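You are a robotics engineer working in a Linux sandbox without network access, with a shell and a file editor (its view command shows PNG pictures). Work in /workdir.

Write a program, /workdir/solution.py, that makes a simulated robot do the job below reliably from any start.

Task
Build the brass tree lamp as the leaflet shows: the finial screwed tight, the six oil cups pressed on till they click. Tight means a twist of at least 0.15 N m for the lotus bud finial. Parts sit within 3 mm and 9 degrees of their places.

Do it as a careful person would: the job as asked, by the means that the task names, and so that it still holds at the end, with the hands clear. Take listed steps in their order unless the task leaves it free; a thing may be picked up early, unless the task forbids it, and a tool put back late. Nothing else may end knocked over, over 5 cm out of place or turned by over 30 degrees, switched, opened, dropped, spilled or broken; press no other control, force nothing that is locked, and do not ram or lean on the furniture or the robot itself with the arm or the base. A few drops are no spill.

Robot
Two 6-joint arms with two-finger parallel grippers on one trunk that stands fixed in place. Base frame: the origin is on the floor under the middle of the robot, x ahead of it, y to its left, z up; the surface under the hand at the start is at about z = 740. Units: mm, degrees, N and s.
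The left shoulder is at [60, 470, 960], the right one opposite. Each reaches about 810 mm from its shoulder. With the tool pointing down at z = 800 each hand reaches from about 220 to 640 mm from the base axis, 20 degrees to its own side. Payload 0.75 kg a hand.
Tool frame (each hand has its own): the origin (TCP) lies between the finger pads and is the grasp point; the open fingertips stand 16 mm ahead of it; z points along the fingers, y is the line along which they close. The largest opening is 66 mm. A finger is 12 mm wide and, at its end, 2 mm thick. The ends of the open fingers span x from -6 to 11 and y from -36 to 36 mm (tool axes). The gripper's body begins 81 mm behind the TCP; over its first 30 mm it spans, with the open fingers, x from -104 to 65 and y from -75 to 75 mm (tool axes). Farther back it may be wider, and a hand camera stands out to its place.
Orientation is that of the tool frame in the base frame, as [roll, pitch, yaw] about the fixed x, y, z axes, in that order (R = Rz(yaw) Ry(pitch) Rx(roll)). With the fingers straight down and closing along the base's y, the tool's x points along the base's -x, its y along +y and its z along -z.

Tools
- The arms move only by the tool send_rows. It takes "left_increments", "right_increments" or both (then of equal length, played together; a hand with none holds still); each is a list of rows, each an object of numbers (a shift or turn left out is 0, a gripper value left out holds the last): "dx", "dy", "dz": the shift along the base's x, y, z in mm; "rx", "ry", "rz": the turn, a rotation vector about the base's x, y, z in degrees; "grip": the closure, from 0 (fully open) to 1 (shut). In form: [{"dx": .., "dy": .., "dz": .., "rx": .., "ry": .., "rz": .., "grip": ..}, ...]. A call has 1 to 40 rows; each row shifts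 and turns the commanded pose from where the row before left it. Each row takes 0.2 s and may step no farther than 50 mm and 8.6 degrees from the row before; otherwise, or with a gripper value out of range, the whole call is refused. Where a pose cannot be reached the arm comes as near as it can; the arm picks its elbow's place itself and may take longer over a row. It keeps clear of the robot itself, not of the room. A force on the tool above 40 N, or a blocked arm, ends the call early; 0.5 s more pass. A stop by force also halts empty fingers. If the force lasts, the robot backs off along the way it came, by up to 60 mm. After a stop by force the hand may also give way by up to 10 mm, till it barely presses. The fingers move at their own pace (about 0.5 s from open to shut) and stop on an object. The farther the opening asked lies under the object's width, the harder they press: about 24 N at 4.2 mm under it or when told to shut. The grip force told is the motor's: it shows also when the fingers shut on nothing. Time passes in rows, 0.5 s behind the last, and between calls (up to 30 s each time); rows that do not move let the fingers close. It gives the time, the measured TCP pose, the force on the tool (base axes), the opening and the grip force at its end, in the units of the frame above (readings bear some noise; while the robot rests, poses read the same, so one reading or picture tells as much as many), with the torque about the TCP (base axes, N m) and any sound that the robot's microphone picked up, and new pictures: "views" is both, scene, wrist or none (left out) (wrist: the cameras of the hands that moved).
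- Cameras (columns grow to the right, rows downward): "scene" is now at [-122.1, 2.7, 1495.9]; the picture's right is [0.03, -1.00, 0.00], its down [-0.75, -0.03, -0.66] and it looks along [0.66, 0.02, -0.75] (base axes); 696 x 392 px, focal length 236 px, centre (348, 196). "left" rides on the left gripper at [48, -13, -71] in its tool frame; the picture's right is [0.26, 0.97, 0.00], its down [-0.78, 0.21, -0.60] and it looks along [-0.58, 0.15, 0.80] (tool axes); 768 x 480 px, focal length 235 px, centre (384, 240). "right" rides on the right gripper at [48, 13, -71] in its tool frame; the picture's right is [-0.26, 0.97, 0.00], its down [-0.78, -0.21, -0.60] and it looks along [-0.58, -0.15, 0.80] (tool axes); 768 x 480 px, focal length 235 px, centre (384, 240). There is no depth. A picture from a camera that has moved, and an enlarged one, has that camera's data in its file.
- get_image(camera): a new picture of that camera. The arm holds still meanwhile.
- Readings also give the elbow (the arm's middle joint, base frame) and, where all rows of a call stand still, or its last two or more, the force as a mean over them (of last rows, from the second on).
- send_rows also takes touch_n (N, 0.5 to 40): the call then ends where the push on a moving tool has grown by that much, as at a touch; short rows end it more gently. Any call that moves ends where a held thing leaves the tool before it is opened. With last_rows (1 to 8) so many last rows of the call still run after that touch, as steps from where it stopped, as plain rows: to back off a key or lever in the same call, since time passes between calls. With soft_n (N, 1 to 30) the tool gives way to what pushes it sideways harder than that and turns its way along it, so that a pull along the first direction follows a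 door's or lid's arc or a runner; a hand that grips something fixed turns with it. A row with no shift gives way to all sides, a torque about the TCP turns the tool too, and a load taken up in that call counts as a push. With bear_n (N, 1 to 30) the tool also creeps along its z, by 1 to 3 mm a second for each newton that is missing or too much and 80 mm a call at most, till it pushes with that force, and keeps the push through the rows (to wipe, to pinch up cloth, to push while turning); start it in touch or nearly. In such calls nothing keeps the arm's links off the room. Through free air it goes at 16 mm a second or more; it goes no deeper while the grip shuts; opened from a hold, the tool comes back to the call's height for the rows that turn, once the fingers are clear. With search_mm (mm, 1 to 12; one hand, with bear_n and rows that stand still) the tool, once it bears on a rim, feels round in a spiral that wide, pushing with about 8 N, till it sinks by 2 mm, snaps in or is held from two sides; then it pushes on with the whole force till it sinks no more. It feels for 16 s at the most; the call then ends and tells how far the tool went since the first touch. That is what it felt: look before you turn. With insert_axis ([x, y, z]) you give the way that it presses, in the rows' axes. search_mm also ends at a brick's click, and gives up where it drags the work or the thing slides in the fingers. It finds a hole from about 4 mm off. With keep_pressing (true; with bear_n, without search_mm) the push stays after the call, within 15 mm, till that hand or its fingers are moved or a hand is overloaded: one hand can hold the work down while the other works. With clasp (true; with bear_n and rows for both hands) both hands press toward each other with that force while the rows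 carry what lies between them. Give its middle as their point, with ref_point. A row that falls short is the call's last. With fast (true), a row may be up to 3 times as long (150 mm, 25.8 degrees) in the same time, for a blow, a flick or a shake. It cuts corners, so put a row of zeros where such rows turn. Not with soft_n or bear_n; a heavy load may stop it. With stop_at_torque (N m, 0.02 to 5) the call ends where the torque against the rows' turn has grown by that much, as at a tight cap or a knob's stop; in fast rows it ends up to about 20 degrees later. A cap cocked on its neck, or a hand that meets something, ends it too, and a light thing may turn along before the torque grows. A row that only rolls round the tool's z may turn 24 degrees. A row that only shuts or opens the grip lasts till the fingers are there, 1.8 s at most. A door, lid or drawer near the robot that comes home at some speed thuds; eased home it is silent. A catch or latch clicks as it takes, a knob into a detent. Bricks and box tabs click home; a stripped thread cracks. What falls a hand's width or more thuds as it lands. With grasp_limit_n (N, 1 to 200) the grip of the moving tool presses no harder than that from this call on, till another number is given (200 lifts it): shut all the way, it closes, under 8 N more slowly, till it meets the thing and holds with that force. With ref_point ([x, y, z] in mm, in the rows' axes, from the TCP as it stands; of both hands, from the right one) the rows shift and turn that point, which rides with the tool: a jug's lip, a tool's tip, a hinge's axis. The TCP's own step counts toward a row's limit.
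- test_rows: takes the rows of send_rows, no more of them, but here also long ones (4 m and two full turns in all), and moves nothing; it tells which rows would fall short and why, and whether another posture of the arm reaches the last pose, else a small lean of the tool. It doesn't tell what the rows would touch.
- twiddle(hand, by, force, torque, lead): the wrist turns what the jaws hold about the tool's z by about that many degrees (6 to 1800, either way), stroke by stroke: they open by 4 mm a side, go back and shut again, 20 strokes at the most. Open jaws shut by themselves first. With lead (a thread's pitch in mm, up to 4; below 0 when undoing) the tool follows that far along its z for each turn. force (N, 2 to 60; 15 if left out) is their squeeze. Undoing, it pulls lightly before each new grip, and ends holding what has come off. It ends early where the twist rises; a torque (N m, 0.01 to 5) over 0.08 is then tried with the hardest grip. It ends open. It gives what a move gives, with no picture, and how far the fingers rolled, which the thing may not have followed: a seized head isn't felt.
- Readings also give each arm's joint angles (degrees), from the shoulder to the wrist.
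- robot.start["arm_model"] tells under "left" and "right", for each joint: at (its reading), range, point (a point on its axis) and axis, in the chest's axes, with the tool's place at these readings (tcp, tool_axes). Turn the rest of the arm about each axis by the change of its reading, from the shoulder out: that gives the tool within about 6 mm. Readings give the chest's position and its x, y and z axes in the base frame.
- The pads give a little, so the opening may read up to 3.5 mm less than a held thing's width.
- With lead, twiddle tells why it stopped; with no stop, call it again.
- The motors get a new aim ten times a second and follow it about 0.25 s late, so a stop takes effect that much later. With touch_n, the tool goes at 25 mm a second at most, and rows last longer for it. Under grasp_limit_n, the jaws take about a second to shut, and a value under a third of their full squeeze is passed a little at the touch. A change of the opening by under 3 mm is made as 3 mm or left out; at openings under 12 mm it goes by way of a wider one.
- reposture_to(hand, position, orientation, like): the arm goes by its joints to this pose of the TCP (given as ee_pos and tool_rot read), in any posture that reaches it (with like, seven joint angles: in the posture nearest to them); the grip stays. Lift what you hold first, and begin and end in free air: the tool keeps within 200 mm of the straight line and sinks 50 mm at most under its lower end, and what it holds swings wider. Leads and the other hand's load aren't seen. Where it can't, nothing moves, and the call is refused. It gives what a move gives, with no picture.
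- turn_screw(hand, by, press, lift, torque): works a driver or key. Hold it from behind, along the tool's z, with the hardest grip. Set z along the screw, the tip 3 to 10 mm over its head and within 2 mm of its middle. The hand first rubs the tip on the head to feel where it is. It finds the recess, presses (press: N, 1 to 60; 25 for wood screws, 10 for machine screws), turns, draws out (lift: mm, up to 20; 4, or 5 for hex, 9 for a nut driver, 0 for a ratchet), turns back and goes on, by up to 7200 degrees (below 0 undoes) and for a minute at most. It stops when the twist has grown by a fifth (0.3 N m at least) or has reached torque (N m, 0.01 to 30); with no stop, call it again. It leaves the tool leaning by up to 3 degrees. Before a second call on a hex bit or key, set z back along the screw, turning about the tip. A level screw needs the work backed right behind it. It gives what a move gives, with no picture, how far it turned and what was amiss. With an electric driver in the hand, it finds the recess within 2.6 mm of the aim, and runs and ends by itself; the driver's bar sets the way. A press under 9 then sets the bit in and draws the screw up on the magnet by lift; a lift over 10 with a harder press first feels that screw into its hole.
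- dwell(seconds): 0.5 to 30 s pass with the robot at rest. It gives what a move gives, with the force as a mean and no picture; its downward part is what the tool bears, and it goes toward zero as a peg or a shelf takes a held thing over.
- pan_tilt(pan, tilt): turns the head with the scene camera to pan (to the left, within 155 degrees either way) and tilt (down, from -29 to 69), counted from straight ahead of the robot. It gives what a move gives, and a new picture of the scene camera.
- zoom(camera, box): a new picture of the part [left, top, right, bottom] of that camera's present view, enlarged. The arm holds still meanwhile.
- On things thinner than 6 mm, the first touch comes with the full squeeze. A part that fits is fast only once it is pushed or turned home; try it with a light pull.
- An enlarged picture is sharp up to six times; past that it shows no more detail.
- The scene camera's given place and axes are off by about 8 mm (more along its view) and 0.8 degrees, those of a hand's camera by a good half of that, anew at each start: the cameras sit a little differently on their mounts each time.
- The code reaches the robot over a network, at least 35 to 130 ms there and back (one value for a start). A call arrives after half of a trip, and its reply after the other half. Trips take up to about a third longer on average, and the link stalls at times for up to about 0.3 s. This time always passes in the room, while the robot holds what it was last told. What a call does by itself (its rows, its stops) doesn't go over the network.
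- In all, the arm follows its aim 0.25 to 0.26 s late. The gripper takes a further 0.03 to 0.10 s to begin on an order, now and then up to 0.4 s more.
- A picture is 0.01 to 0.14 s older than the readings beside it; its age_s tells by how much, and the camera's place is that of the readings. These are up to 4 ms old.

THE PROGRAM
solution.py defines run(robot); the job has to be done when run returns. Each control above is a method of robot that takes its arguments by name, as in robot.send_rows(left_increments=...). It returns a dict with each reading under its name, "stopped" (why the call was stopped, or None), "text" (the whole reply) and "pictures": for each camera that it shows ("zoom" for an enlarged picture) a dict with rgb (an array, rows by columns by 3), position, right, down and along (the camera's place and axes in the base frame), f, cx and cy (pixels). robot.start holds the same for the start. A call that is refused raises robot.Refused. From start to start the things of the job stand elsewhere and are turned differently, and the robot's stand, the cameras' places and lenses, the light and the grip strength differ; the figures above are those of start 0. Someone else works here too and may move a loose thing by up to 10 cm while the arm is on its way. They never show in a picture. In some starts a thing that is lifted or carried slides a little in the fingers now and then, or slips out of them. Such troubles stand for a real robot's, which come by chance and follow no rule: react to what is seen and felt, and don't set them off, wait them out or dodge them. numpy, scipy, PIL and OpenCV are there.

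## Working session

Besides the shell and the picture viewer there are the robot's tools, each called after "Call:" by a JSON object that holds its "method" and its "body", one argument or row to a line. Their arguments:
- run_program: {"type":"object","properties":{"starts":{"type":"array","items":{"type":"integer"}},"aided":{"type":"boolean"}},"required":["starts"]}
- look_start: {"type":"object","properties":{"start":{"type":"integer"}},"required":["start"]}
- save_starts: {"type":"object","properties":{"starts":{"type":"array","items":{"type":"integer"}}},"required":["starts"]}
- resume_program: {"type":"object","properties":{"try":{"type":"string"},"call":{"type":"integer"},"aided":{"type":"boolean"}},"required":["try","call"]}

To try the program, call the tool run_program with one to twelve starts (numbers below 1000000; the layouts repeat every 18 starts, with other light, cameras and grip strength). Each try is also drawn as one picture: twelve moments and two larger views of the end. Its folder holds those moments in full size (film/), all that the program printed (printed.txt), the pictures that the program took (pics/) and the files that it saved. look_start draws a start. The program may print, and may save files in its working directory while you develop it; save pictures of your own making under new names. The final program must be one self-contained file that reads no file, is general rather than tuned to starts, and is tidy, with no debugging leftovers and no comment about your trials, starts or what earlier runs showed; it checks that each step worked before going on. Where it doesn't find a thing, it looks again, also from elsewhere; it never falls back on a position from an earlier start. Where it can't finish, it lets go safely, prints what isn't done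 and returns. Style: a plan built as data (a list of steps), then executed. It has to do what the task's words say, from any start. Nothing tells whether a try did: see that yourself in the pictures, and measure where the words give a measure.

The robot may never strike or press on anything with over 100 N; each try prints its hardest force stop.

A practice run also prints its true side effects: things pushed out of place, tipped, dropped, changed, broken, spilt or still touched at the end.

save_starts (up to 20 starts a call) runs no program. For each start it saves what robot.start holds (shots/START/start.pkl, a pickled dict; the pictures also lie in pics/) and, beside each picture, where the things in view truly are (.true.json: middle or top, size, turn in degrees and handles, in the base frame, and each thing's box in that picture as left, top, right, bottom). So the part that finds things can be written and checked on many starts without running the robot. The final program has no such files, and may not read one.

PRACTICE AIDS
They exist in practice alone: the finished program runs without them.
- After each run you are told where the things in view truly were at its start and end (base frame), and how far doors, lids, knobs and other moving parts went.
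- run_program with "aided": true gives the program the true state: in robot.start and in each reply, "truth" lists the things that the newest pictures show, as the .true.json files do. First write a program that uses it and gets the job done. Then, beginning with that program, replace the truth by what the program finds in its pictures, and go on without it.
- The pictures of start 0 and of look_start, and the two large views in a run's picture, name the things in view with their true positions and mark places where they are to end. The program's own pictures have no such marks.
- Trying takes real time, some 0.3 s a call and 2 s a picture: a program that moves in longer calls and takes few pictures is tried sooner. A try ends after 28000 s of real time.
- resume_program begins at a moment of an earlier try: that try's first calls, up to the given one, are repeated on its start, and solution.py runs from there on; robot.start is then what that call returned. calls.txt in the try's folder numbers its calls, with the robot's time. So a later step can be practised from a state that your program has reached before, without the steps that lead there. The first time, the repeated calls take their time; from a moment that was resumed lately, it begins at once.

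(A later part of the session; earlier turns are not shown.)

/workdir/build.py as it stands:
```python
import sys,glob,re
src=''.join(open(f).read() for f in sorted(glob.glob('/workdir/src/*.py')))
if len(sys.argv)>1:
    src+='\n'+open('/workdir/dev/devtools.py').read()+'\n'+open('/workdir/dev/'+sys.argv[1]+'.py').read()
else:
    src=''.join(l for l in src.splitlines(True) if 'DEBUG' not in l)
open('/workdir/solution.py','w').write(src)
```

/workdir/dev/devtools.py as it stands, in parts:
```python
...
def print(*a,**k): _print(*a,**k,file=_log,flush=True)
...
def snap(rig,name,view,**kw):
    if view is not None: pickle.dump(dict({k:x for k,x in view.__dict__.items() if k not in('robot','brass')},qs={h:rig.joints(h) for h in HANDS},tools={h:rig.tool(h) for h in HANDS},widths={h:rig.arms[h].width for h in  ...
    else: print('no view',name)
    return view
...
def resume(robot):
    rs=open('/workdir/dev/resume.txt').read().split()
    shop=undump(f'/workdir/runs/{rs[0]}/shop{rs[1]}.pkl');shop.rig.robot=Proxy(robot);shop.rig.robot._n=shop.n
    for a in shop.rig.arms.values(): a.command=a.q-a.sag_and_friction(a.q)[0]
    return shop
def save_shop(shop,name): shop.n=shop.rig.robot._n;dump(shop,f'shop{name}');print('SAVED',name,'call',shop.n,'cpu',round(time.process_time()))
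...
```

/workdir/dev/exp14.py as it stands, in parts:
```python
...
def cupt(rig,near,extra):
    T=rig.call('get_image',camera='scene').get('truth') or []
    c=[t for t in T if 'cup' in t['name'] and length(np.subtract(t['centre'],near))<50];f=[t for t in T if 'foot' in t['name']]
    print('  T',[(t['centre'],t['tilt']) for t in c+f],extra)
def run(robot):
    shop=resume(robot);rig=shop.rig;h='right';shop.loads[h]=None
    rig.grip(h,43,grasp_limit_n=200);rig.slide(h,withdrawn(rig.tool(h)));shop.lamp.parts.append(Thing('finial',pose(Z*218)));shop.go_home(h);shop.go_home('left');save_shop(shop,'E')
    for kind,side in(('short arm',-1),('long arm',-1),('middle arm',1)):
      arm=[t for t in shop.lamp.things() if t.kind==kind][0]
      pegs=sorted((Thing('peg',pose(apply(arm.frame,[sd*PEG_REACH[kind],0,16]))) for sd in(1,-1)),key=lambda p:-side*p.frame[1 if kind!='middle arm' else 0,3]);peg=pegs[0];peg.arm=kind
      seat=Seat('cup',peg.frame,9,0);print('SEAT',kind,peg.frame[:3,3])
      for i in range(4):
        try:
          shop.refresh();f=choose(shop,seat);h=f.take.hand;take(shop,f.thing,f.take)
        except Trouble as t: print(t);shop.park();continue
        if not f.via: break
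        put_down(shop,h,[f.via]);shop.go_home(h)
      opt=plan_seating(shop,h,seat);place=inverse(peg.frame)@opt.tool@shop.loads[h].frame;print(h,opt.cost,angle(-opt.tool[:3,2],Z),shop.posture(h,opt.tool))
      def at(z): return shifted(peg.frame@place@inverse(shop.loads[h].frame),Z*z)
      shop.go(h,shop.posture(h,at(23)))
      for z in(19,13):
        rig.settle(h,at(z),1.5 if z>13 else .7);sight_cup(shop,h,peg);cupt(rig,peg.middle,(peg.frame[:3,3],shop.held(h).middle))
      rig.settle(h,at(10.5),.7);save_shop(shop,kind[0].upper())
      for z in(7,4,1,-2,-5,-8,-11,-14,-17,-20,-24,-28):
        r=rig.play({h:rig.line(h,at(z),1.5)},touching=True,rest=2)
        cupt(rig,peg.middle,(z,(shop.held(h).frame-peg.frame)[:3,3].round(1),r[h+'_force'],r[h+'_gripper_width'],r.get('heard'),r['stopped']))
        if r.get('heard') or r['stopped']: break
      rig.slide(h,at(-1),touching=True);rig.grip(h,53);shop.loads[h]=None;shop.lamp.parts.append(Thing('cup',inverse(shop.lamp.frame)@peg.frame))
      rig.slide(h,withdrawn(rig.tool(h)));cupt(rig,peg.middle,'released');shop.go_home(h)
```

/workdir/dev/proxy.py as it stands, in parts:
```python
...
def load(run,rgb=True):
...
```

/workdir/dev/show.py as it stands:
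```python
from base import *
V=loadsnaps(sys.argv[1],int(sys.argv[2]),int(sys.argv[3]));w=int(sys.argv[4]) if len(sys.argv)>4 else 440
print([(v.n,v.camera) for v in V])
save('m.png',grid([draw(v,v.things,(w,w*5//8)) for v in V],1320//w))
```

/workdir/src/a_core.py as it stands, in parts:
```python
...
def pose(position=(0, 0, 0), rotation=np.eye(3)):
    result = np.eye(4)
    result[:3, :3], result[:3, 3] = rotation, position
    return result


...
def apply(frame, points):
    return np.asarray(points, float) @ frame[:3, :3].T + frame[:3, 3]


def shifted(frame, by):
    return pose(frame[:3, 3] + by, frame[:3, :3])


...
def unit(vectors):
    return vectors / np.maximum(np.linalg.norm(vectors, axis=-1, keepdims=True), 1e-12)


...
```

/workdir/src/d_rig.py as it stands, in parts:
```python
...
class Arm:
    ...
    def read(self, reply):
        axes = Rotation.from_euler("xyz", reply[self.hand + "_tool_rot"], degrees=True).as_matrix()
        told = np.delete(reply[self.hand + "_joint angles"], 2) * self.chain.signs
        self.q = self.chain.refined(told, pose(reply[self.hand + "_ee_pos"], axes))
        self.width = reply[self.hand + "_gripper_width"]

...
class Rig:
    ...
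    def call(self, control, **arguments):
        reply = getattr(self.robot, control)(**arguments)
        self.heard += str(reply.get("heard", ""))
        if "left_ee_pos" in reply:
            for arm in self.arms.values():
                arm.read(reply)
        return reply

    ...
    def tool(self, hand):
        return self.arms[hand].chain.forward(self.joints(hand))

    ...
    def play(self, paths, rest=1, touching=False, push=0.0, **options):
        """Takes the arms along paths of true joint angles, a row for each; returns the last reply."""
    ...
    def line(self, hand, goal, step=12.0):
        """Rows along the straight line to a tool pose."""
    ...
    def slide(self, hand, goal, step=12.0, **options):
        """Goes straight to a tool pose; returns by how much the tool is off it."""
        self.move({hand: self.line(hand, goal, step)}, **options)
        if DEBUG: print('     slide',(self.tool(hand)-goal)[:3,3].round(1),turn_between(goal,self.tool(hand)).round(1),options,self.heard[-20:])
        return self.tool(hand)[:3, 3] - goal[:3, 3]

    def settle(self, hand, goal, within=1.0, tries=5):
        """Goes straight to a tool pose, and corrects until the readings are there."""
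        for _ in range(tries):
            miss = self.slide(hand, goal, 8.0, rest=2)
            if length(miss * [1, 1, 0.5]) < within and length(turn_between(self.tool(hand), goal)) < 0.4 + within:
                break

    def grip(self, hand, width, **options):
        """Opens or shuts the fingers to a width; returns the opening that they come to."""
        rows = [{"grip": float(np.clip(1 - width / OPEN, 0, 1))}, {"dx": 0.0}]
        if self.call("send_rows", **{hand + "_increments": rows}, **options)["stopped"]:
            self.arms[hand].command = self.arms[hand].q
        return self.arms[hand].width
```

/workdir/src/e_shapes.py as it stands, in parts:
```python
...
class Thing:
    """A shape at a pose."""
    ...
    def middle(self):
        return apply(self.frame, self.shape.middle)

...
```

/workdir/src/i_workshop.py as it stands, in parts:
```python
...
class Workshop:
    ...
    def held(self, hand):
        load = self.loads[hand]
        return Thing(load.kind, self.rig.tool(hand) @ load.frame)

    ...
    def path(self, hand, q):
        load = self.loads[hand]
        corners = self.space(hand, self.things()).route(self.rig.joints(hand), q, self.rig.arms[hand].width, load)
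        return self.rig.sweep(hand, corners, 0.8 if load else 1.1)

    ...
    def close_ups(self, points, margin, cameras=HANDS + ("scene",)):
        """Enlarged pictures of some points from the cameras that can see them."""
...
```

```bash
cd /workdir && ./lg 026 300 | grep -v "slide\|closely" | sed "s/\.0,/,/g"
```

```text
SAVED E call 783 cpu 1
SEAT short arm [508.23 -48.14 924.76]
 choose cup [389. -20. 763.] {'r-30': ((1.1), (2.2), 0), 'r-20': ((1.2), (2.3), 0), 'r20': ((1.0), (1.3), 0), 'r30': ((1.2), (1.1), 0), 'r40': ((1.4), (1.3), 0), 'r50': ((1.4), (1.3), 0), 'r60': ((1.8), (1.5), 0)}
 gripped 36.8 [ 0.21 -0.41 0.68]
right 1.2735453890170063 20.330916245659424 [ 40.76 44.12 44.31 8.19 72.92 -24.21]
 sight ['left', 'right', 'scene'] [80. 55.] [115. 62.] [-0.6 -1. -0. 0. -0. 0. 0.6 0.7 -1.4 0.9 -0.4 0. ] [0.7 0.8 0.6 0.5 0.5 0. 0.6 0.7 0.6 1.3 0.8 0.5]
 T [([510, -48, 957.0], 0), ([529, 3, 864.0], 0)] (([507.67, -49.15, 924.72]), ([509.92, -48.01, 956.82]))
 sight ['left', 'right', 'scene'] [59. 53.] [89. 56.] [ 0. 0.1 -0.2 0.1 -0. 0. 0. -0.2 -0.1 0.5 -0.2 -0. ] [0.7 0.8 0.6 0.5 0.5 0. 0.6 0.6 0.6 1.3 0.8 0.5]
 T [([508, -49, 951.0], 1), ([529, 3, 864.0], 0)] (([507.71, -49. , 924.47]), ([507.76, -49.1 , 950.67]))
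SAVED S call 819 cpu 5
 T [([507, -49, 945.0], 2), ([529, 3, 864.0], 0)] (7, ([-0.5, -0.3, 6.5]), [6.9, 5.2, 0.6], 36.8, None, None)
 T [([507, -49, 945.0], 1), ([529, 3, 864.0], 0)] (4, ([-0.3, -0.3, 6.3]), [7.5, 4.9, 0.3], 36.8, None, None)
 T [([508, -49, 939.0], 1), ([529, 3, 864.0], 0)] (1, ([0.3, 0.2, 0.9]), [2.5, 1.9, 7.2], 36.8, None, None)
 T [([508, -49, 939.0], 0), ([529, 3, 864.0], 0)] (-2, ([ 0.1, -0. , 0.9]), [-2.5, -1.4, 3.9], 36.8, None, None)
 T [([508, -49, 939.0], 1), ([529, 3, 864.0], 0)] (-5, ([0.7, 0.4, 0.6]), [-4.2, -3.2, 8.0], 36.8, None, None)
 T [([508, -49, 939.0], 1), ([529, 3, 864.0], 0)] (-8, ([0.7, 0.5, 0.6]), [-0.7, -2.1, 9.9], 36.8, None, None)
 T [([508, -49, 939.0], 3), ([529, 3, 864.0], 0)] (-11, ([ 1.2, 1.6, -0.7]), [-3, -4.3, 9.8], 36.5, None, None)
 T [([508, -49, 939.0], 1), ([529, 3, 864.0], 0)] (-14, ([ 1.1, 1.4, -1.1]), [1.4, 0.6, 11.9], 36.2, None, None)
 T [([508, -49, 939.0], 2), ([529, 3, 864.0], 0)] (-17, ([ 2. , 2.4, -3.5]), [1.6, 0.5, 14.0], 35.2, None, None)
 T [([508, -48, 939.0], 4), ([529, 3, 864.0], 0)] (-20, ([ 2.4, 3. , -3.9]), [-0.1, -2.2, 14.6], 35.2, None, None)
 T [([509, -48, 939.0], 6), ([529, 3, 864.0], 0)] (-24, ([ 2.7, 4. , -5. ]), [-2.9, -3.5, 15.0], 35.2, None, None)
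 T [([509, -48, 939.0], 7), ([529, 3, 864.0], 0)] (-28, ([ 3.6, 4.1, -6.2]), [0.5, -0.2, 15.6], 35.2, None, None)
 T [([508, -49, 940.0], 0), ([529, 3, 864.0], 0)] released
SEAT long arm [491.02 -92.95 840.76]
 choose cup [ 468. -190. 763.] {'r-40': ((1.1), (1.3), 0), 'r-30': ((1.0), (1.4), 0), 'r-20': ((1.1), (2.3), 0), 'r10': ((0.9), (2.7), 0), 'r20': ((1.1), (1.0), 0), 'r30': ((1.3), (1.1), 0), 'r40': ((1.5), (1.3), 0), 'r50': ((2.0), (1.4), 0)}
 gripped 35.5 [-0.6 -0.98 -0.01]
right 1.0111080810391915 19.881065835816084 [ 39.56 36.53 74.26 6.15 50.04 -17.13]
 sight ['left', 'right', 'scene'] [95. 80.] [122. 84.] [-0. -0.7 0.5 -0. 0.1 -0. 0.4 0.2 -1.1 0.8 -0.5 0. ] [0.5 0.4 0.6 0.5 0.5 0. 0.5 0.5 0.5 0.8 0.7 0.5]
 T [([491, -93, 873.0], 0), ([529, 3, 864.0], 0)] (([491.01, -93.69, 841.24]), ([490.7 , -92.88, 872.42]))
 sight ['left', 'right', 'scene'] [78. 62.] [97. 67.] [-0. 0.1 0. -0. 0. -0. -0.1 -0.1 -0.2 -0.2 0.2 -0. ] [0.5 0.4 0.6 0.5 0.5 0. 0.5 0.5 0.6 0.8 0.7 0.5]
 T [([491, -94, 867.0], 1), ([529, 3, 864.0], 0)] (([491. , -93.64, 841.26]), ([490.6 , -93.67, 867.1 ]))
SAVED L call 890 cpu 12
 T [([491, -94, 860.0], 1), ([529, 3, 864.0], 0)] (7, ([-0.2, -0.6, 5.3]), [1.7, 1.1, 0.3], 35.5, None, None)
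 T [([492, -94, 858.0], 1), ([529, 3, 864.0], 0)] (4, ([ 0.6, -0. , 3.1]), [-3.2, -3.1, -0.6], 35.5, None, None)
 T [([492, -93, 855.0], 1), ([529, 3, 864.0], 0)] (1, ([0.4, 0.1, 0.4]), [0.2, -0.5, 5.6], 35.5, None, None)
 T [([492, -94, 855.0], 1), ([529, 3, 864.0], 0)] (-2, ([ 0.8, 0.3, -0.2]), [0, -3.5, 11.7], 35.5, None, None)
 T [([492, -94, 855.0], 1), ([529, 3, 864.0], 0)] (-5, ([ 1. , 0.3, -0.1]), [-4.2, -5.4, 9.9], 35.5, None, None)
 T [([492, -93, 855.0], 2), ([529, 3, 864.0], 0)] (-8, ([ 1.4, 0.8, -0.6]), [-3.5, -4.1, 11.5], 35.5, None, None)
 T [([493, -93, 855.0], 3), ([529, 3, 864.0], 0)] (-11, ([ 1.9, 1. , -0.7]), [-5, -6.1, 11.7], 35.5, None, None)
 T [([493, -93, 854.0], 5), ([529, 3, 864.0], 0)] (-14, ([ 3.4, 1.8, -2.3]), [-2.4, -4.3, 15.8], 35.5, None, None)
 T [([493, -93, 854.0], 5), ([529, 3, 864.0], 0)] (-17, ([ 4.1, 2.5, -3.8]), [0.1, -2.9, 14.8], 35.2, None, None)
 T [([494, -93, 855.0], 6), ([530, 3, 864.0], 0)] (-20, ([ 4.4, 2.7, -3.8]), [-5.3, -5.9, 13.3], 35.2, None, None)
 T [([494, -93, 854.0], 6), ([530, 4, 864.0], 0)] (-24, ([ 4.8, 3.8, -6.3]), [-2.9, -4.9, 14.4], 35.2, None, None)
 T [([492, -94, 855.0], 0), ([530, 4, 864.0], 0)] (-28, ([ 3.9, 3.2, -15.3]), [-0.1, -2.6, 10.8], 32, None, None)
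 T [([530, 4, 864.0], 0)] released
SEAT middle arm [602.33 -24.81 882.76]
 choose cup [ 393. -188. 762.] {'r50': ((1.6), (3.4), 0), 'r60': ((1.7), (2.5), 0), 'r70': ((4.4), (1.6), 0)}
 gripped 37.0 [ 0.34 -0.96 0.28]
right 2.3227802355284135 60.063662151678486 [ 27.69 57.87 43.2 60.64 52.68 -80.77]
 sight ['left', 'right', 'scene'] [ 94. 134.] [137. 145.] [ 1.7 -0.3 -0.6 -0. -0. 0. -0.2 -0.9 0.5 1.1 -0.2 -0. ] [0.4 0.5 0.4 0.5 0.5 0. 0.4 0.7 0.4 0.9 0.5 0.5]
 T [([530, 4, 864.0], 0)] (([604.04, -25.11, 882.15]), ([602.22, -25.64, 915.49]))
 sight ['left', 'right', 'scene'] [ 71. 118.] [109. 132.] [-0.1 0. -0.1 -0.1 -0. -0. -0.1 -0. -0.1 0. -0. -0. ] [0.4 0.6 0.4 0.5 0.5 0. 0.4 0.7 0.4 0.9 0.5 0.5]
 T [([530, 4, 864.0], 0)] (([603.97, -25.09, 882.1 ]), ([604.09, -25.03, 907.69]))
SAVED M call 960 cpu 21
 T [([530, 4, 864.0], 0)] (7, ([-0.4, -0.1, 6.9]), [1.7, -0.1, 2.1], 37, None, None)
 T [([529, 4, 864.0], 0)] (4, ([-0.2, -0. , 2. ]), [-1.5, -1.6, 0.6], 37, None, None)
 T [([529, 4, 864.0], 0)] (1, ([-0.1, 0.4, 1.3]), [5.6, 2.6, 2.4], 37, None, None)
 T [([530, 4, 864.0], 0)] (-2, ([0.3, 0.6, 1. ]), [1.2, 0.6, 8.5], 37, None, None)
 T [([530, 4, 864.0], 0)] (-5, ([0.6, 1. , 1.3]), [-7.6, -5.1, 4.9], 37, None, None)
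 T [([530, 4, 864.0], 0)] (-8, ([ 1. , 1.5, -0.1]), [-2.2, -1.9, 8.5], 35.8, None, None)
 T [([530, 4, 864.0], 0)] (-11, ([0.7, 1.8, 0. ]), [2, 0, 8.1], 35.8, None, None)
 T [([530, 4, 864.0], 0)] (-14, ([ 1.2, 3. , -0.2]), [-1.3, -1.4, 9.9], 35.5, None, None)
 T [([530, 4, 864.0], 0)] (-17, ([ 0.8, 2.9, -0.4]), [-2.6, -1.8, 9.7], 35.5, None, None)
 T [([530, 4, 864.0], 0)] (-20, ([ 1.6, 3.4, -1. ]), [-4.8, -3.1, 11.6], 35.5, None, None)
 T [([530, 4, 864.0], 0)] (-24, ([ 2.2, 4.1, -1.7]), [-4.7, -2.7, 12.7], 35.5, None, None)
 T [([530, 4, 864.0], 0)] (-28, ([ 2.8, 5.5, -4.8]), [-0.3, -0.5, 12.9], 35.2, None, None)
 T [([530, 3, 864.0], 0)] released
```

View /workdir/runs/026_start5/film.png

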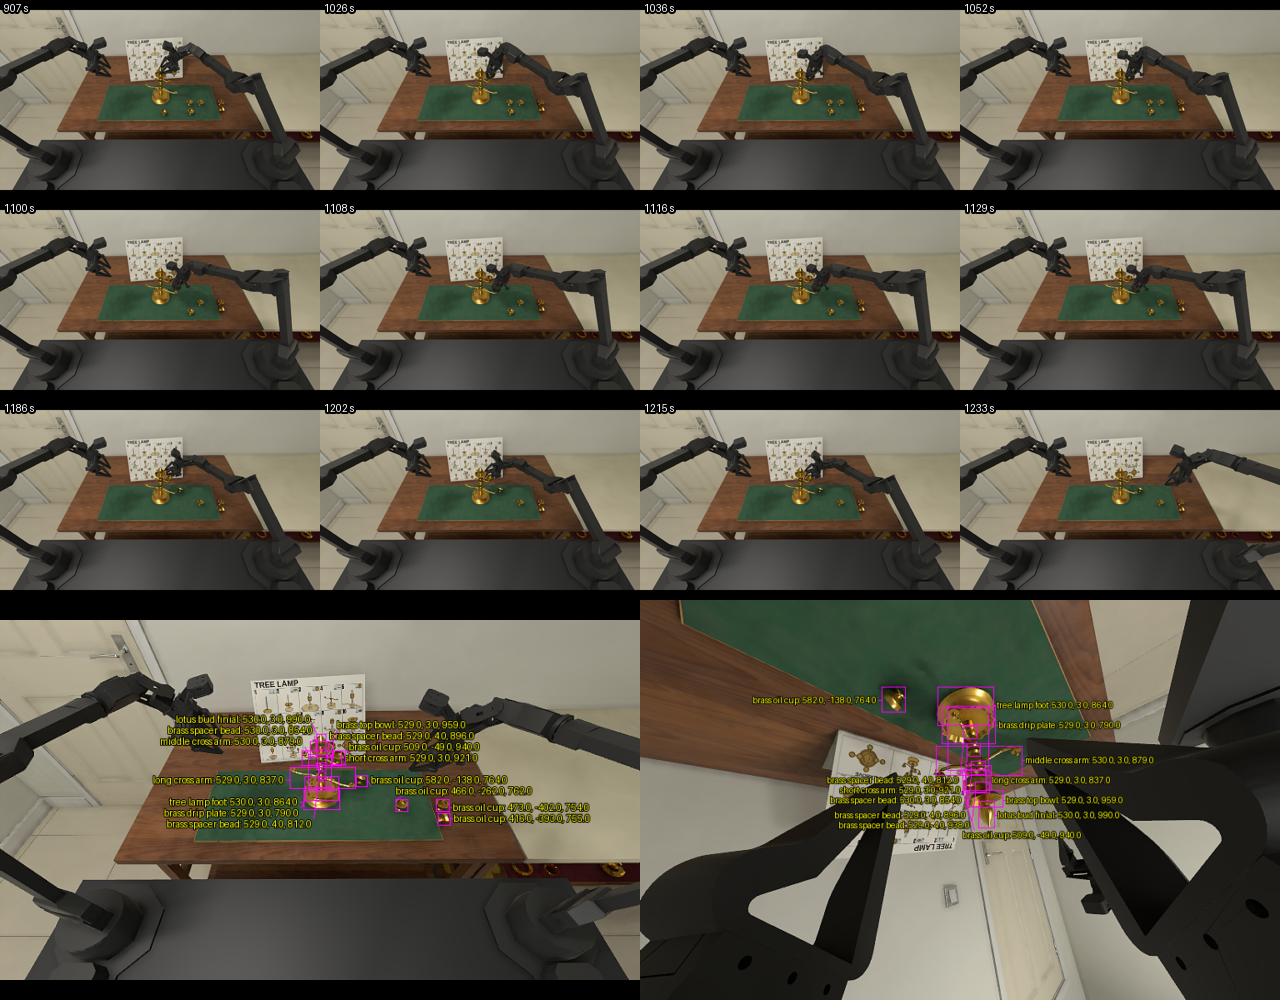

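```bash
cd /workdir && python3 dev/show.py 026 805 895 330; python3 - <<'EOF'
import sys;sys.path.insert(0,'/workdir/dev')
from proxy import load
L=load('026',rgb=False)
print({(e['n'],e['r']['heard']) for e in L if 'r' in e and e['r'].get('heard')})
print([e['n'] for e in L if 'r' in e and 'click' in e['r'].get('text','')])
EOF
```

```text
[(808, 'scene'), (808, 'right'), (808, 'left'), (815, 'left'), (815, 'right'), (815, 'scene'), (861, 'left'), (861, 'right'), (861, 'scene'), (864, 'left'), (864, 'right'), (882, 'scene'), (882, 'left'), (882, 'right'), (888, 'left'), (888, 'right'), (888, 'scene')]
set()
[]
```

View /workdir/m.png

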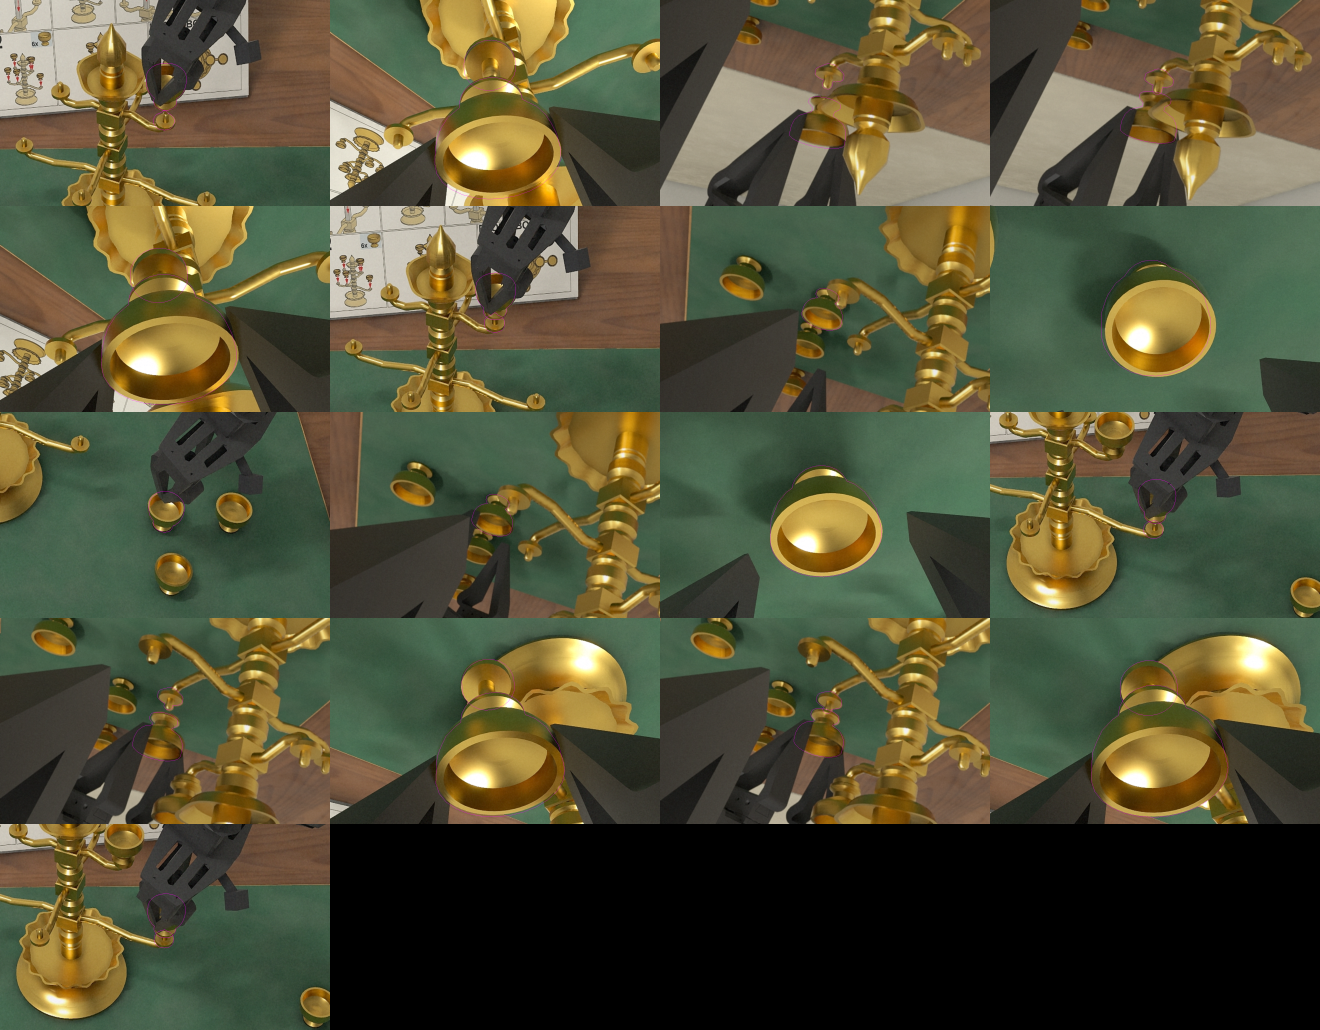

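```bash
cd /workdir && python3 - <<'EOF'
s=open('dev/exp14.py').read()
s=s[:s.index('def run')]+'''def run(robot):
    shop=resume(robot);rig=shop.rig;h='right';peg=Thing('peg',pose([507.71,-49,924.6]));t0=rig.tool(h);c0=shop.held(h).frame[:3,3]
    def at(z): return shifted(t0,peg.frame[:3,3]+Z*z-c0)
    for z in(7,3,0): rig.slide(h,at(z),1.5,touching=True,rest=2)
    rig.grip(h,53);shop.loads[h]=None;cupt(rig,peg.middle,'released');rig.slide(h,at(32));rig.grip(h,0)
    ax=t0[:3,:3]
    def tip(z): return pose(peg.frame[:3,3]+Z*z-ax@[2,0,16],ax)
    def now(): return (apply(rig.tool(h),[2,0,16])-peg.frame[:3,3]).round(1)
    rig.settle(h,tip(32));save_shop(shop,'P')
    for z in(26,22,19,16,13):
        r=rig.play({h:rig.line(h,tip(z),1.5)},touching=True,rest=2);cupt(rig,peg.middle,(z,now(),r[h+'_force'],r.get('heard'),r['stopped']))
    z=now()[2]-1
    for p in(4,8,12,16,20,24,28,32):
        r=rig.play({h:rig.line(h,tip(z),1.5)},push=p,rest=3);cupt(rig,peg.middle,(p,now(),r[h+'_force'],r.get('heard'),r['stopped']))
        if r.get('heard') or r['stopped']: print(r['text']);break
    rig.slide(h,tip(45));cupt(rig,peg.middle,'off')
    V=shop.close_ups(peg.middle[None]+Z*5,24);[snap(shop.rig,f'{shop.rig.robot._n}_{v.camera}',v,things=[]) for v in V]
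'''
open('dev/exp15.py','w').write(s)
EOF
echo "026_start5 S" > dev/resume.txt; python3 build.py exp15
```

```text
(no output)
```

Call:
{"method": "resume_program", "body": {
  "try": "026_start5",
  "call": 819,
  "aided": true
}}

```text
start 5: the program ran to its end; ended at 1066 s after 41 calls; force stops 0; side effects: none; picture: runs/027_start5/film.png
truly, at the start (base frame, mm): tree lamp foot middle [529.0, 3.0, 864.0], turned -111.0 degrees; brass drip plate middle [590.0, -155.0, 758.0], turned -90.0 degrees; brass spacer bead middle [579.0, 367.0, 762.0], turned 76.0 degrees; long cross arm middle [510.0, 145.0, 761.0], turned 0.0 degrees; brass spacer bead middle [454.0, 306.0, 762.0], turned -139.0 degrees; middle cross arm middle [525.0, 215.0, 761.0], turned 0.0 degrees; brass spacer bead middle [497.0, 360.0, 762.0], turned -101.0 degrees; short cross arm middle [605.0, 294.0, 761.0], turned 179.0 degrees; brass spacer bead middle [349.0, 269.0, 762.0], turned 77.0 degrees; brass top bowl middle [584.0, -285.0, 757.0], turned 18.0 degrees; lotus bud finial middle [584.0, -368.0, 762.0], turned -72.0 degrees; brass oil cup middle [416.0, -393.0, 755.0], turned 0.0 degrees; brass oil cup middle [466.0, -262.0, 762.0], turned 42.0 degrees; brass oil cup middle [473.0, -402.0, 754.0], turned -101.0 degrees; brass oil cup middle [468.0, -189.0, 762.0], turned -30.0 degrees; brass oil cup middle [389.0, -17.0, 762.0], turned -154.0 degrees
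truly, at the end (base frame, mm): tree lamp foot middle [529.0, 2.0, 864.0], turned -112.0 degrees; brass drip plate middle [529.0, 2.0, 790.0], turned 16.0 degrees; brass spacer bead middle [528.0, 3.0, 896.0], turned -13.0 degrees; long cross arm middle [529.0, 2.0, 837.0], turned 69.0 degrees; brass spacer bead middle [529.0, 3.0, 812.0], turned -25.0 degrees; middle cross arm middle [529.0, 2.0, 879.0], turned -22.0 degrees; brass spacer bead middle [528.0, 2.0, 938.0], turned 4.0 degrees; short cross arm middle [528.0, 2.0, 921.0], turned -112.0 degrees; brass spacer bead middle [530.0, 2.0, 854.0], turned 121.0 degrees; brass top bowl middle [528.0, 2.0, 959.0], turned 86.0 degrees; lotus bud finial middle [529.0, 2.0, 990.0], turned -110.0 degrees; brass oil cup middle [416.0, -393.0, 755.0], turned 0.0 degrees; brass oil cup middle [466.0, -262.0, 762.0], turned 42.0 degrees; brass oil cup middle [473.0, -402.0, 754.0], turned -101.0 degrees; brass oil cup middle [468.0, -189.0, 762.0], turned -30.0 degrees; brass oil cup middle [507.0, -50.0, 939.0], turned -140.0 degrees
```

```bash
cd /workdir && ./lg 027 300 | grep -v "slide\|closely" | sed "s/\.0,/,/g"
```

```text
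 T [([508, -49, 940.0], 0), ([529, 3, 864.0], 0)] released
SAVED P call 829 cpu 0
 T [([508, -49, 940.0], 0), ([529, 3, 864.0], 0)] (26, ([-0.3, -0.7, 27.3]), [5.6, 5.5, 1.7], None, None)
 T [([508, -49, 940.0], 0), ([529, 3, 864.0], 0)] (22, ([-0. , -0.2, 23.5]), [5.3, 4.7, 1.4], None, None)
 T [([508, -49, 940.0], 0), ([529, 3, 864.0], 0)] (19, ([-0.2, -0.2, 19.4]), [5.8, 4.7, 1.5], None, None)
 T [([508, -49, 940.0], 0), ([529, 3, 864.0], 0)] (16, ([ 0.2, 0. , 17.8]), [5.7, 4, 3.2], None, None)
 T [([508, -49, 939.0], 0), ([529, 3, 864.0], 0)] (13, ([ 0.5, 0.1, 17.6]), [-2.9, -3.5, 5.6], None, None)
 T [([508, -49, 939.0], 1), ([529, 3, 864.0], 0)] (4, ([ 0.2, -0.1, 17.6]), [-0.8, -0.4, 4.9], None, None)
 T [([507, -50, 939.0], 1), ([529, 3, 864.0], 0)] (8, ([-0.3, -0.5, 17.4]), [-0.8, -0.2, 7.0], None, None)
 T [([507, -50, 939.0], 7), ([529, 3, 864.0], 0)] (12, ([-2.2, -0.8, 16.2]), [2.8, 2.2, 12.6], None, None)
 T [([507, -50, 939.0], 7), ([529, 3, 864.0], 0)] (16, ([-2.4, -1. , 16.3]), [-3.3, -1.7, 7.6], None, None)
 T [([507, -50, 939.0], 7), ([529, 3, 864.0], 0)] (20, ([-2.1, -1. , 16. ]), [2.6, 4, 18.1], None, None)
 T [([506, -51, 939.0], 8), ([529, 2, 864.0], 0)] (24, ([-3.6, -1.1, 16.1]), [0.3, 3.1, 15.8], None, None)
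 T [([506, -51, 939.0], 8), ([529, 2, 864.0], 0)] (28, ([-3.4, -0.9, 15.9]), [-3.9, -1.4, 19.1], None, None)
 T [([506, -51, 939.0], 8), ([529, 2, 864.0], 0)] (32, ([-3.4, -1. , 15.8]), [-2.9, -1.3, 21.9], None, None)
 T [([507, -50, 939.0], 0), ([529, 2, 864.0], 0)] off
```

```bash
cd /workdir && python3 dev/show.py 027 850 895 660; python3 - <<'EOF'
import json,glob
for s in (5,0):
  for t in json.load(open(f'/workdir/shots/{s}/pics/000_scene.true.json'))['things']:
    if 'cup' in t['name'] or 'short' in t['name']: print({k:v for k,v in t.items() if k!='box'})
EOF
ls /workdir/*.png /workdir/start0 /workdir/start0/pics
```

```text
[(860, 'scene'), (860, 'left'), (860, 'right')]
{'name': 'short cross arm', 'centre': [605.0, 294.0, 761.0], 'size': [131.0, 24.0, 25.0], 'yaw': 179.0, 'tilt': 0, 'foot_top_z': [749.0, 774.0]}
{'name': 'brass oil cup', 'centre': [416.0, -393.0, 755.0], 'size': [38.0, 36.0, 27.0], 'yaw': 0.0, 'tilt': 68, 'foot_top_z': [733.0, 777.0]}
{'name': 'brass oil cup', 'centre': [466.0, -262.0, 762.0], 'size': [38.0, 36.0, 27.0], 'yaw': 42.0, 'tilt': 0, 'foot_top_z': [749.0, 776.0]}
{'name': 'brass oil cup', 'centre': [473.0, -402.0, 754.0], 'size': [38.0, 36.0, 27.0], 'yaw': -101.0, 'tilt': 0, 'foot_top_z': [740.0, 767.0]}
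{'name': 'brass oil cup', 'centre': [468.0, -189.0, 762.0], 'size': [38.0, 36.0, 27.0], 'yaw': -30.0, 'tilt': 0, 'foot_top_z': [749.0, 776.0]}
{'name': 'brass oil cup', 'centre': [389.0, -17.0, 762.0], 'size': [38.0, 36.0, 27.0], 'yaw': -154.0, 'tilt': 0, 'foot_top_z': [749.0, 776.0]}
{'name': 'short cross arm', 'centre': [558.0, 112.0, 761.0], 'size': [131.0, 24.0, 25.0], 'yaw': 92.0, 'tilt': 0, 'foot_top_z': [749.0, 774.0]}
{'name': 'brass oil cup', 'centre': [375.0, -296.0, 754.0], 'size': [38.0, 36.0, 27.0], 'yaw': 161.0, 'tilt': 0, 'foot_top_z': [740.0, 767.0]}
{'name': 'brass oil cup', 'centre': [334.0, 122.0, 762.0], 'size': [38.0, 36.0, 27.0], 'yaw': 103.0, 'tilt': 0, 'foot_top_z': [749.0, 776.0]}
{'name': 'brass oil cup', 'centre': [289.0, -143.0, 762.0], 'size': [38.0, 36.0, 27.0], 'yaw': 63.0, 'tilt': 0, 'foot_top_z': [749.0, 776.0]}
{'name': 'brass oil cup', 'centre': [288.0, -14.0, 762.0], 'size': [38.0, 36.0, 27.0], 'yaw': -164.0, 'tilt': 0, 'foot_top_z': [749.0, 776.0]}
{'name': 'brass oil cup', 'centre': [562.0, -302.0, 754.0], 'size': [38.0, 36.0, 27.0], 'yaw': -87.0, 'tilt': 0, 'foot_top_z': [740.0, 767.0]}
/workdir/m.png
/workdir/m2.png

/workdir/start0:
pics

/workdir/start0/pics:
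000_left.json
000_left.png
000_right.json
000_right.png
000_scene.json
000_scene.png
```

View /workdir/m.png

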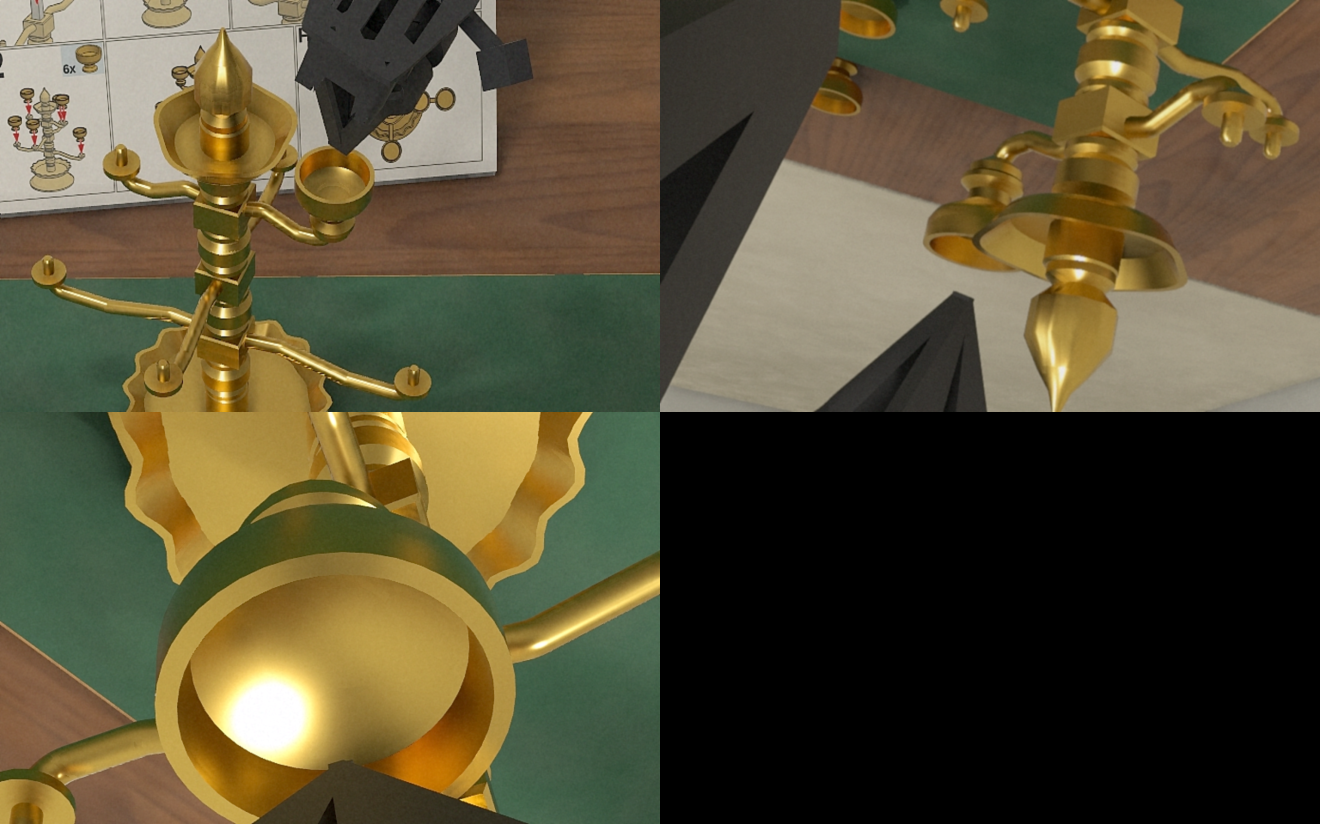

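```bash
cd /workdir && python3 - <<'EOF'
s=open('dev/exp14.py').read()
s=s[:s.index('def run')]+'''def run(robot):
    shop=resume(robot);rig=shop.rig;h='right';peg=Thing('peg',pose([507.9,-49,924.6]));t0=rig.tool(h)
    ax=t0[:3,:3];fw=unit(ax[:,2]*[1,1,0]);sd=np.cross(Z,fw);TIP=np.array([-1,0,16.])
    def tip(z,f=0): return pose(peg.frame[:3,3]+Z*z+fw*f-ax@TIP,ax)
    def now(): return (np.array([fw,sd,Z])@(apply(rig.tool(h),TIP)-peg.frame[:3,3])).round(1)
    def show(r,x): cupt(rig,peg.middle,(x,now(),(np.array([fw,sd,Z])@r[h+'_force']).round(1),r.get('heard'),r['stopped']));return r.get('heard') or r['stopped']
    rig.slide(h,tip(40));print(rig.grip(h,31.5));rig.settle(h,tip(33),.7);rig.settle(h,tip(30),.7)
    show(rig.play({h:rig.line(h,tip(27),1.5)},touching=True,rest=2),0)
    for p in(4,7,10,13,16,20,25):
        r=rig.call('send_rows',right_increments=[{'dx':0.0}]*8,bear_n=p,insert_axis=[0,0,-1],keep_pressing=True)
        if p==4: print(r['text'][:900])
        if show(r,p): break
        rows=[dict(dx=fw[0]*d,dy=fw[1]*d) for d in [-.75]*4+[.75]*8+[-.75]*4]
        r=rig.call('send_rows',right_increments=rows,bear_n=p,insert_axis=[0,0,-1],keep_pressing=True)
        if show(r,(p,'rock')): break
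    print(r['text'][:900])
    rig.call('send_rows',right_increments=[{'dz':10.0}]*4);cupt(rig,peg.middle,'off')
'''
open('dev/exp15.py','w').write(s)
EOF
echo "027_start5 P" > dev/resume.txt; python3 build.py exp15
```

```text
(no output)
```

Call:
{"method": "resume_program", "body": {
  "try": "027_start5",
  "call": 829,
  "aided": true
}}

```text
start 5: the program ran to its end; ended at 1083 s after 31 calls; force stops 0; side effects: none; picture: runs/028_start5/film.png
truly, at the start (base frame, mm): tree lamp foot middle [529.0, 3.0, 864.0], turned -111.0 degrees; brass drip plate middle [590.0, -155.0, 758.0], turned -90.0 degrees; brass spacer bead middle [579.0, 367.0, 762.0], turned 76.0 degrees; long cross arm middle [510.0, 145.0, 761.0], turned 0.0 degrees; brass spacer bead middle [454.0, 306.0, 762.0], turned -139.0 degrees; middle cross arm middle [525.0, 215.0, 761.0], turned 0.0 degrees; brass spacer bead middle [497.0, 360.0, 762.0], turned -101.0 degrees; short cross arm middle [605.0, 294.0, 761.0], turned 179.0 degrees; brass spacer bead middle [349.0, 269.0, 762.0], turned 77.0 degrees; brass top bowl middle [584.0, -285.0, 757.0], turned 18.0 degrees; lotus bud finial middle [584.0, -368.0, 762.0], turned -72.0 degrees; brass oil cup middle [416.0, -393.0, 755.0], turned 0.0 degrees; brass oil cup middle [466.0, -262.0, 762.0], turned 42.0 degrees; brass oil cup middle [473.0, -402.0, 754.0], turned -101.0 degrees; brass oil cup middle [468.0, -189.0, 762.0], turned -30.0 degrees; brass oil cup middle [389.0, -17.0, 762.0], turned -154.0 degrees
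truly, at the end (base frame, mm): tree lamp foot middle [529.0, 3.0, 864.0], turned -111.0 degrees; brass drip plate middle [529.0, 3.0, 790.0], turned 16.0 degrees; brass spacer bead middle [528.0, 3.0, 896.0], turned -13.0 degrees; long cross arm middle [529.0, 3.0, 837.0], turned 69.0 degrees; brass spacer bead middle [529.0, 3.0, 812.0], turned -25.0 degrees; middle cross arm middle [529.0, 3.0, 879.0], turned -22.0 degrees; brass spacer bead middle [528.0, 3.0, 938.0], turned 4.0 degrees; short cross arm middle [529.0, 3.0, 921.0], turned -111.0 degrees; brass spacer bead middle [530.0, 3.0, 854.0], turned 121.0 degrees; brass top bowl middle [529.0, 3.0, 959.0], turned 86.0 degrees; lotus bud finial middle [529.0, 3.0, 990.0], turned -109.0 degrees; brass oil cup middle [416.0, -393.0, 755.0], turned 0.0 degrees; brass oil cup middle [466.0, -262.0, 762.0], turned 42.0 degrees; brass oil cup middle [473.0, -402.0, 754.0], turned -101.0 degrees; brass oil cup middle [468.0, -189.0, 762.0], turned -30.0 degrees; brass oil cup middle [508.0, -49.0, 938.0], turned -145.0 degrees
```

```bash
cd /workdir && ./lg 028 300 | grep -v "slide\|closely\|^left_\|^chest\|joint\|elbow" | sed "s/\.0,/,/g"
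```

```text
31.0
 T [([508, -49, 940.0], 2), ([529, 3, 864.0], 0)] (0, ([ 0.4, -0. , 31. ]), ([0. , 0.1, 9.1]), None, None)
time_s: 1059.6
right_ee_pos: [506.1, -53.7, 969.3]
right_tool_rot: [-179.4, 18.9, -117.5]
right_force: [-0.3, 0.8, 12.8]
right_mean force: [-2.34, -2.36, 6.7]
right_still pressing with: 4
right_ft_torque: [-0.08, 0.26, 0.07]
right_gripper_width: 31.5
right_gripper_force: 1.8
head pan, tilt: [-0.1, 50.1
 T [([508, -49, 939.0], 3), ([529, 3, 864.0], 0)] (4, ([ 1.1, -0.2, 30.5]), ([ 0.6, 0.6, 12.8]), None, None)
 T [([508, -49, 939.0], 1), ([529, 3, 864.0], 0)] ((4, 'rock'), ([ 2.7, -0.3, 31. ]), ([-0.2, 1. , 10.9]), None, None)
 T [([508, -49, 939.0], 3), ([529, 3, 864.0], 0)] (7, ([ 1.8, -0.2, 30.9]), ([ 3.7, -1.4, 9.3]), None, None)
 T [([508, -49, 939.0], 2), ([529, 3, 864.0], 0)] ((7, 'rock'), ([ 2.5, -0.5, 30.6]), ([-0.2, -0.3, 13.3]), None, None)
 T [([508, -49, 939.0], 2), ([529, 3, 864.0], 0)] (10, ([ 2.3, -0.5, 30.7]), ([ 1.5, -1.9, 11.5]), None, None)
 T [([508, -49, 939.0], 2), ([529, 3, 864.0], 0)] ((10, 'rock'), ([ 3. , -0.7, 30.3]), ([-1.3, 0.1, 16.5]), None, None)
 T [([508, -49, 939.0], 2), ([529, 3, 864.0], 0)] (13, ([ 2.7, -0.8, 30.2]), ([ 0.9, -0.8, 16.2]), None, None)
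 T [([508, -49, 938.0], 2), ([529, 3, 864.0], 0)] ((13, 'rock'), ([ 2.9, -1. , 30. ]), ([-1.3, -1. , 19.1]), 'snap', None)
time_s: 1081.6
right_ee_pos: [507.2, -52.8, 968.6]
right_tool_rot: [-178.7, 20.4, -117.2]
right_force: [0.3, -1.6, 19.1]
right_still pressing with: 13
right_ft_torque: [-0.08, 0.4, 0.04]
right_gripper_width: 31.5
right_gripper_force: 1.1
head pan, tilt: [-0.1, 50.1]
heard: snap
 T [([508, -49, 938.0], 0), ([529, 3, 864.0], 0)] off
```

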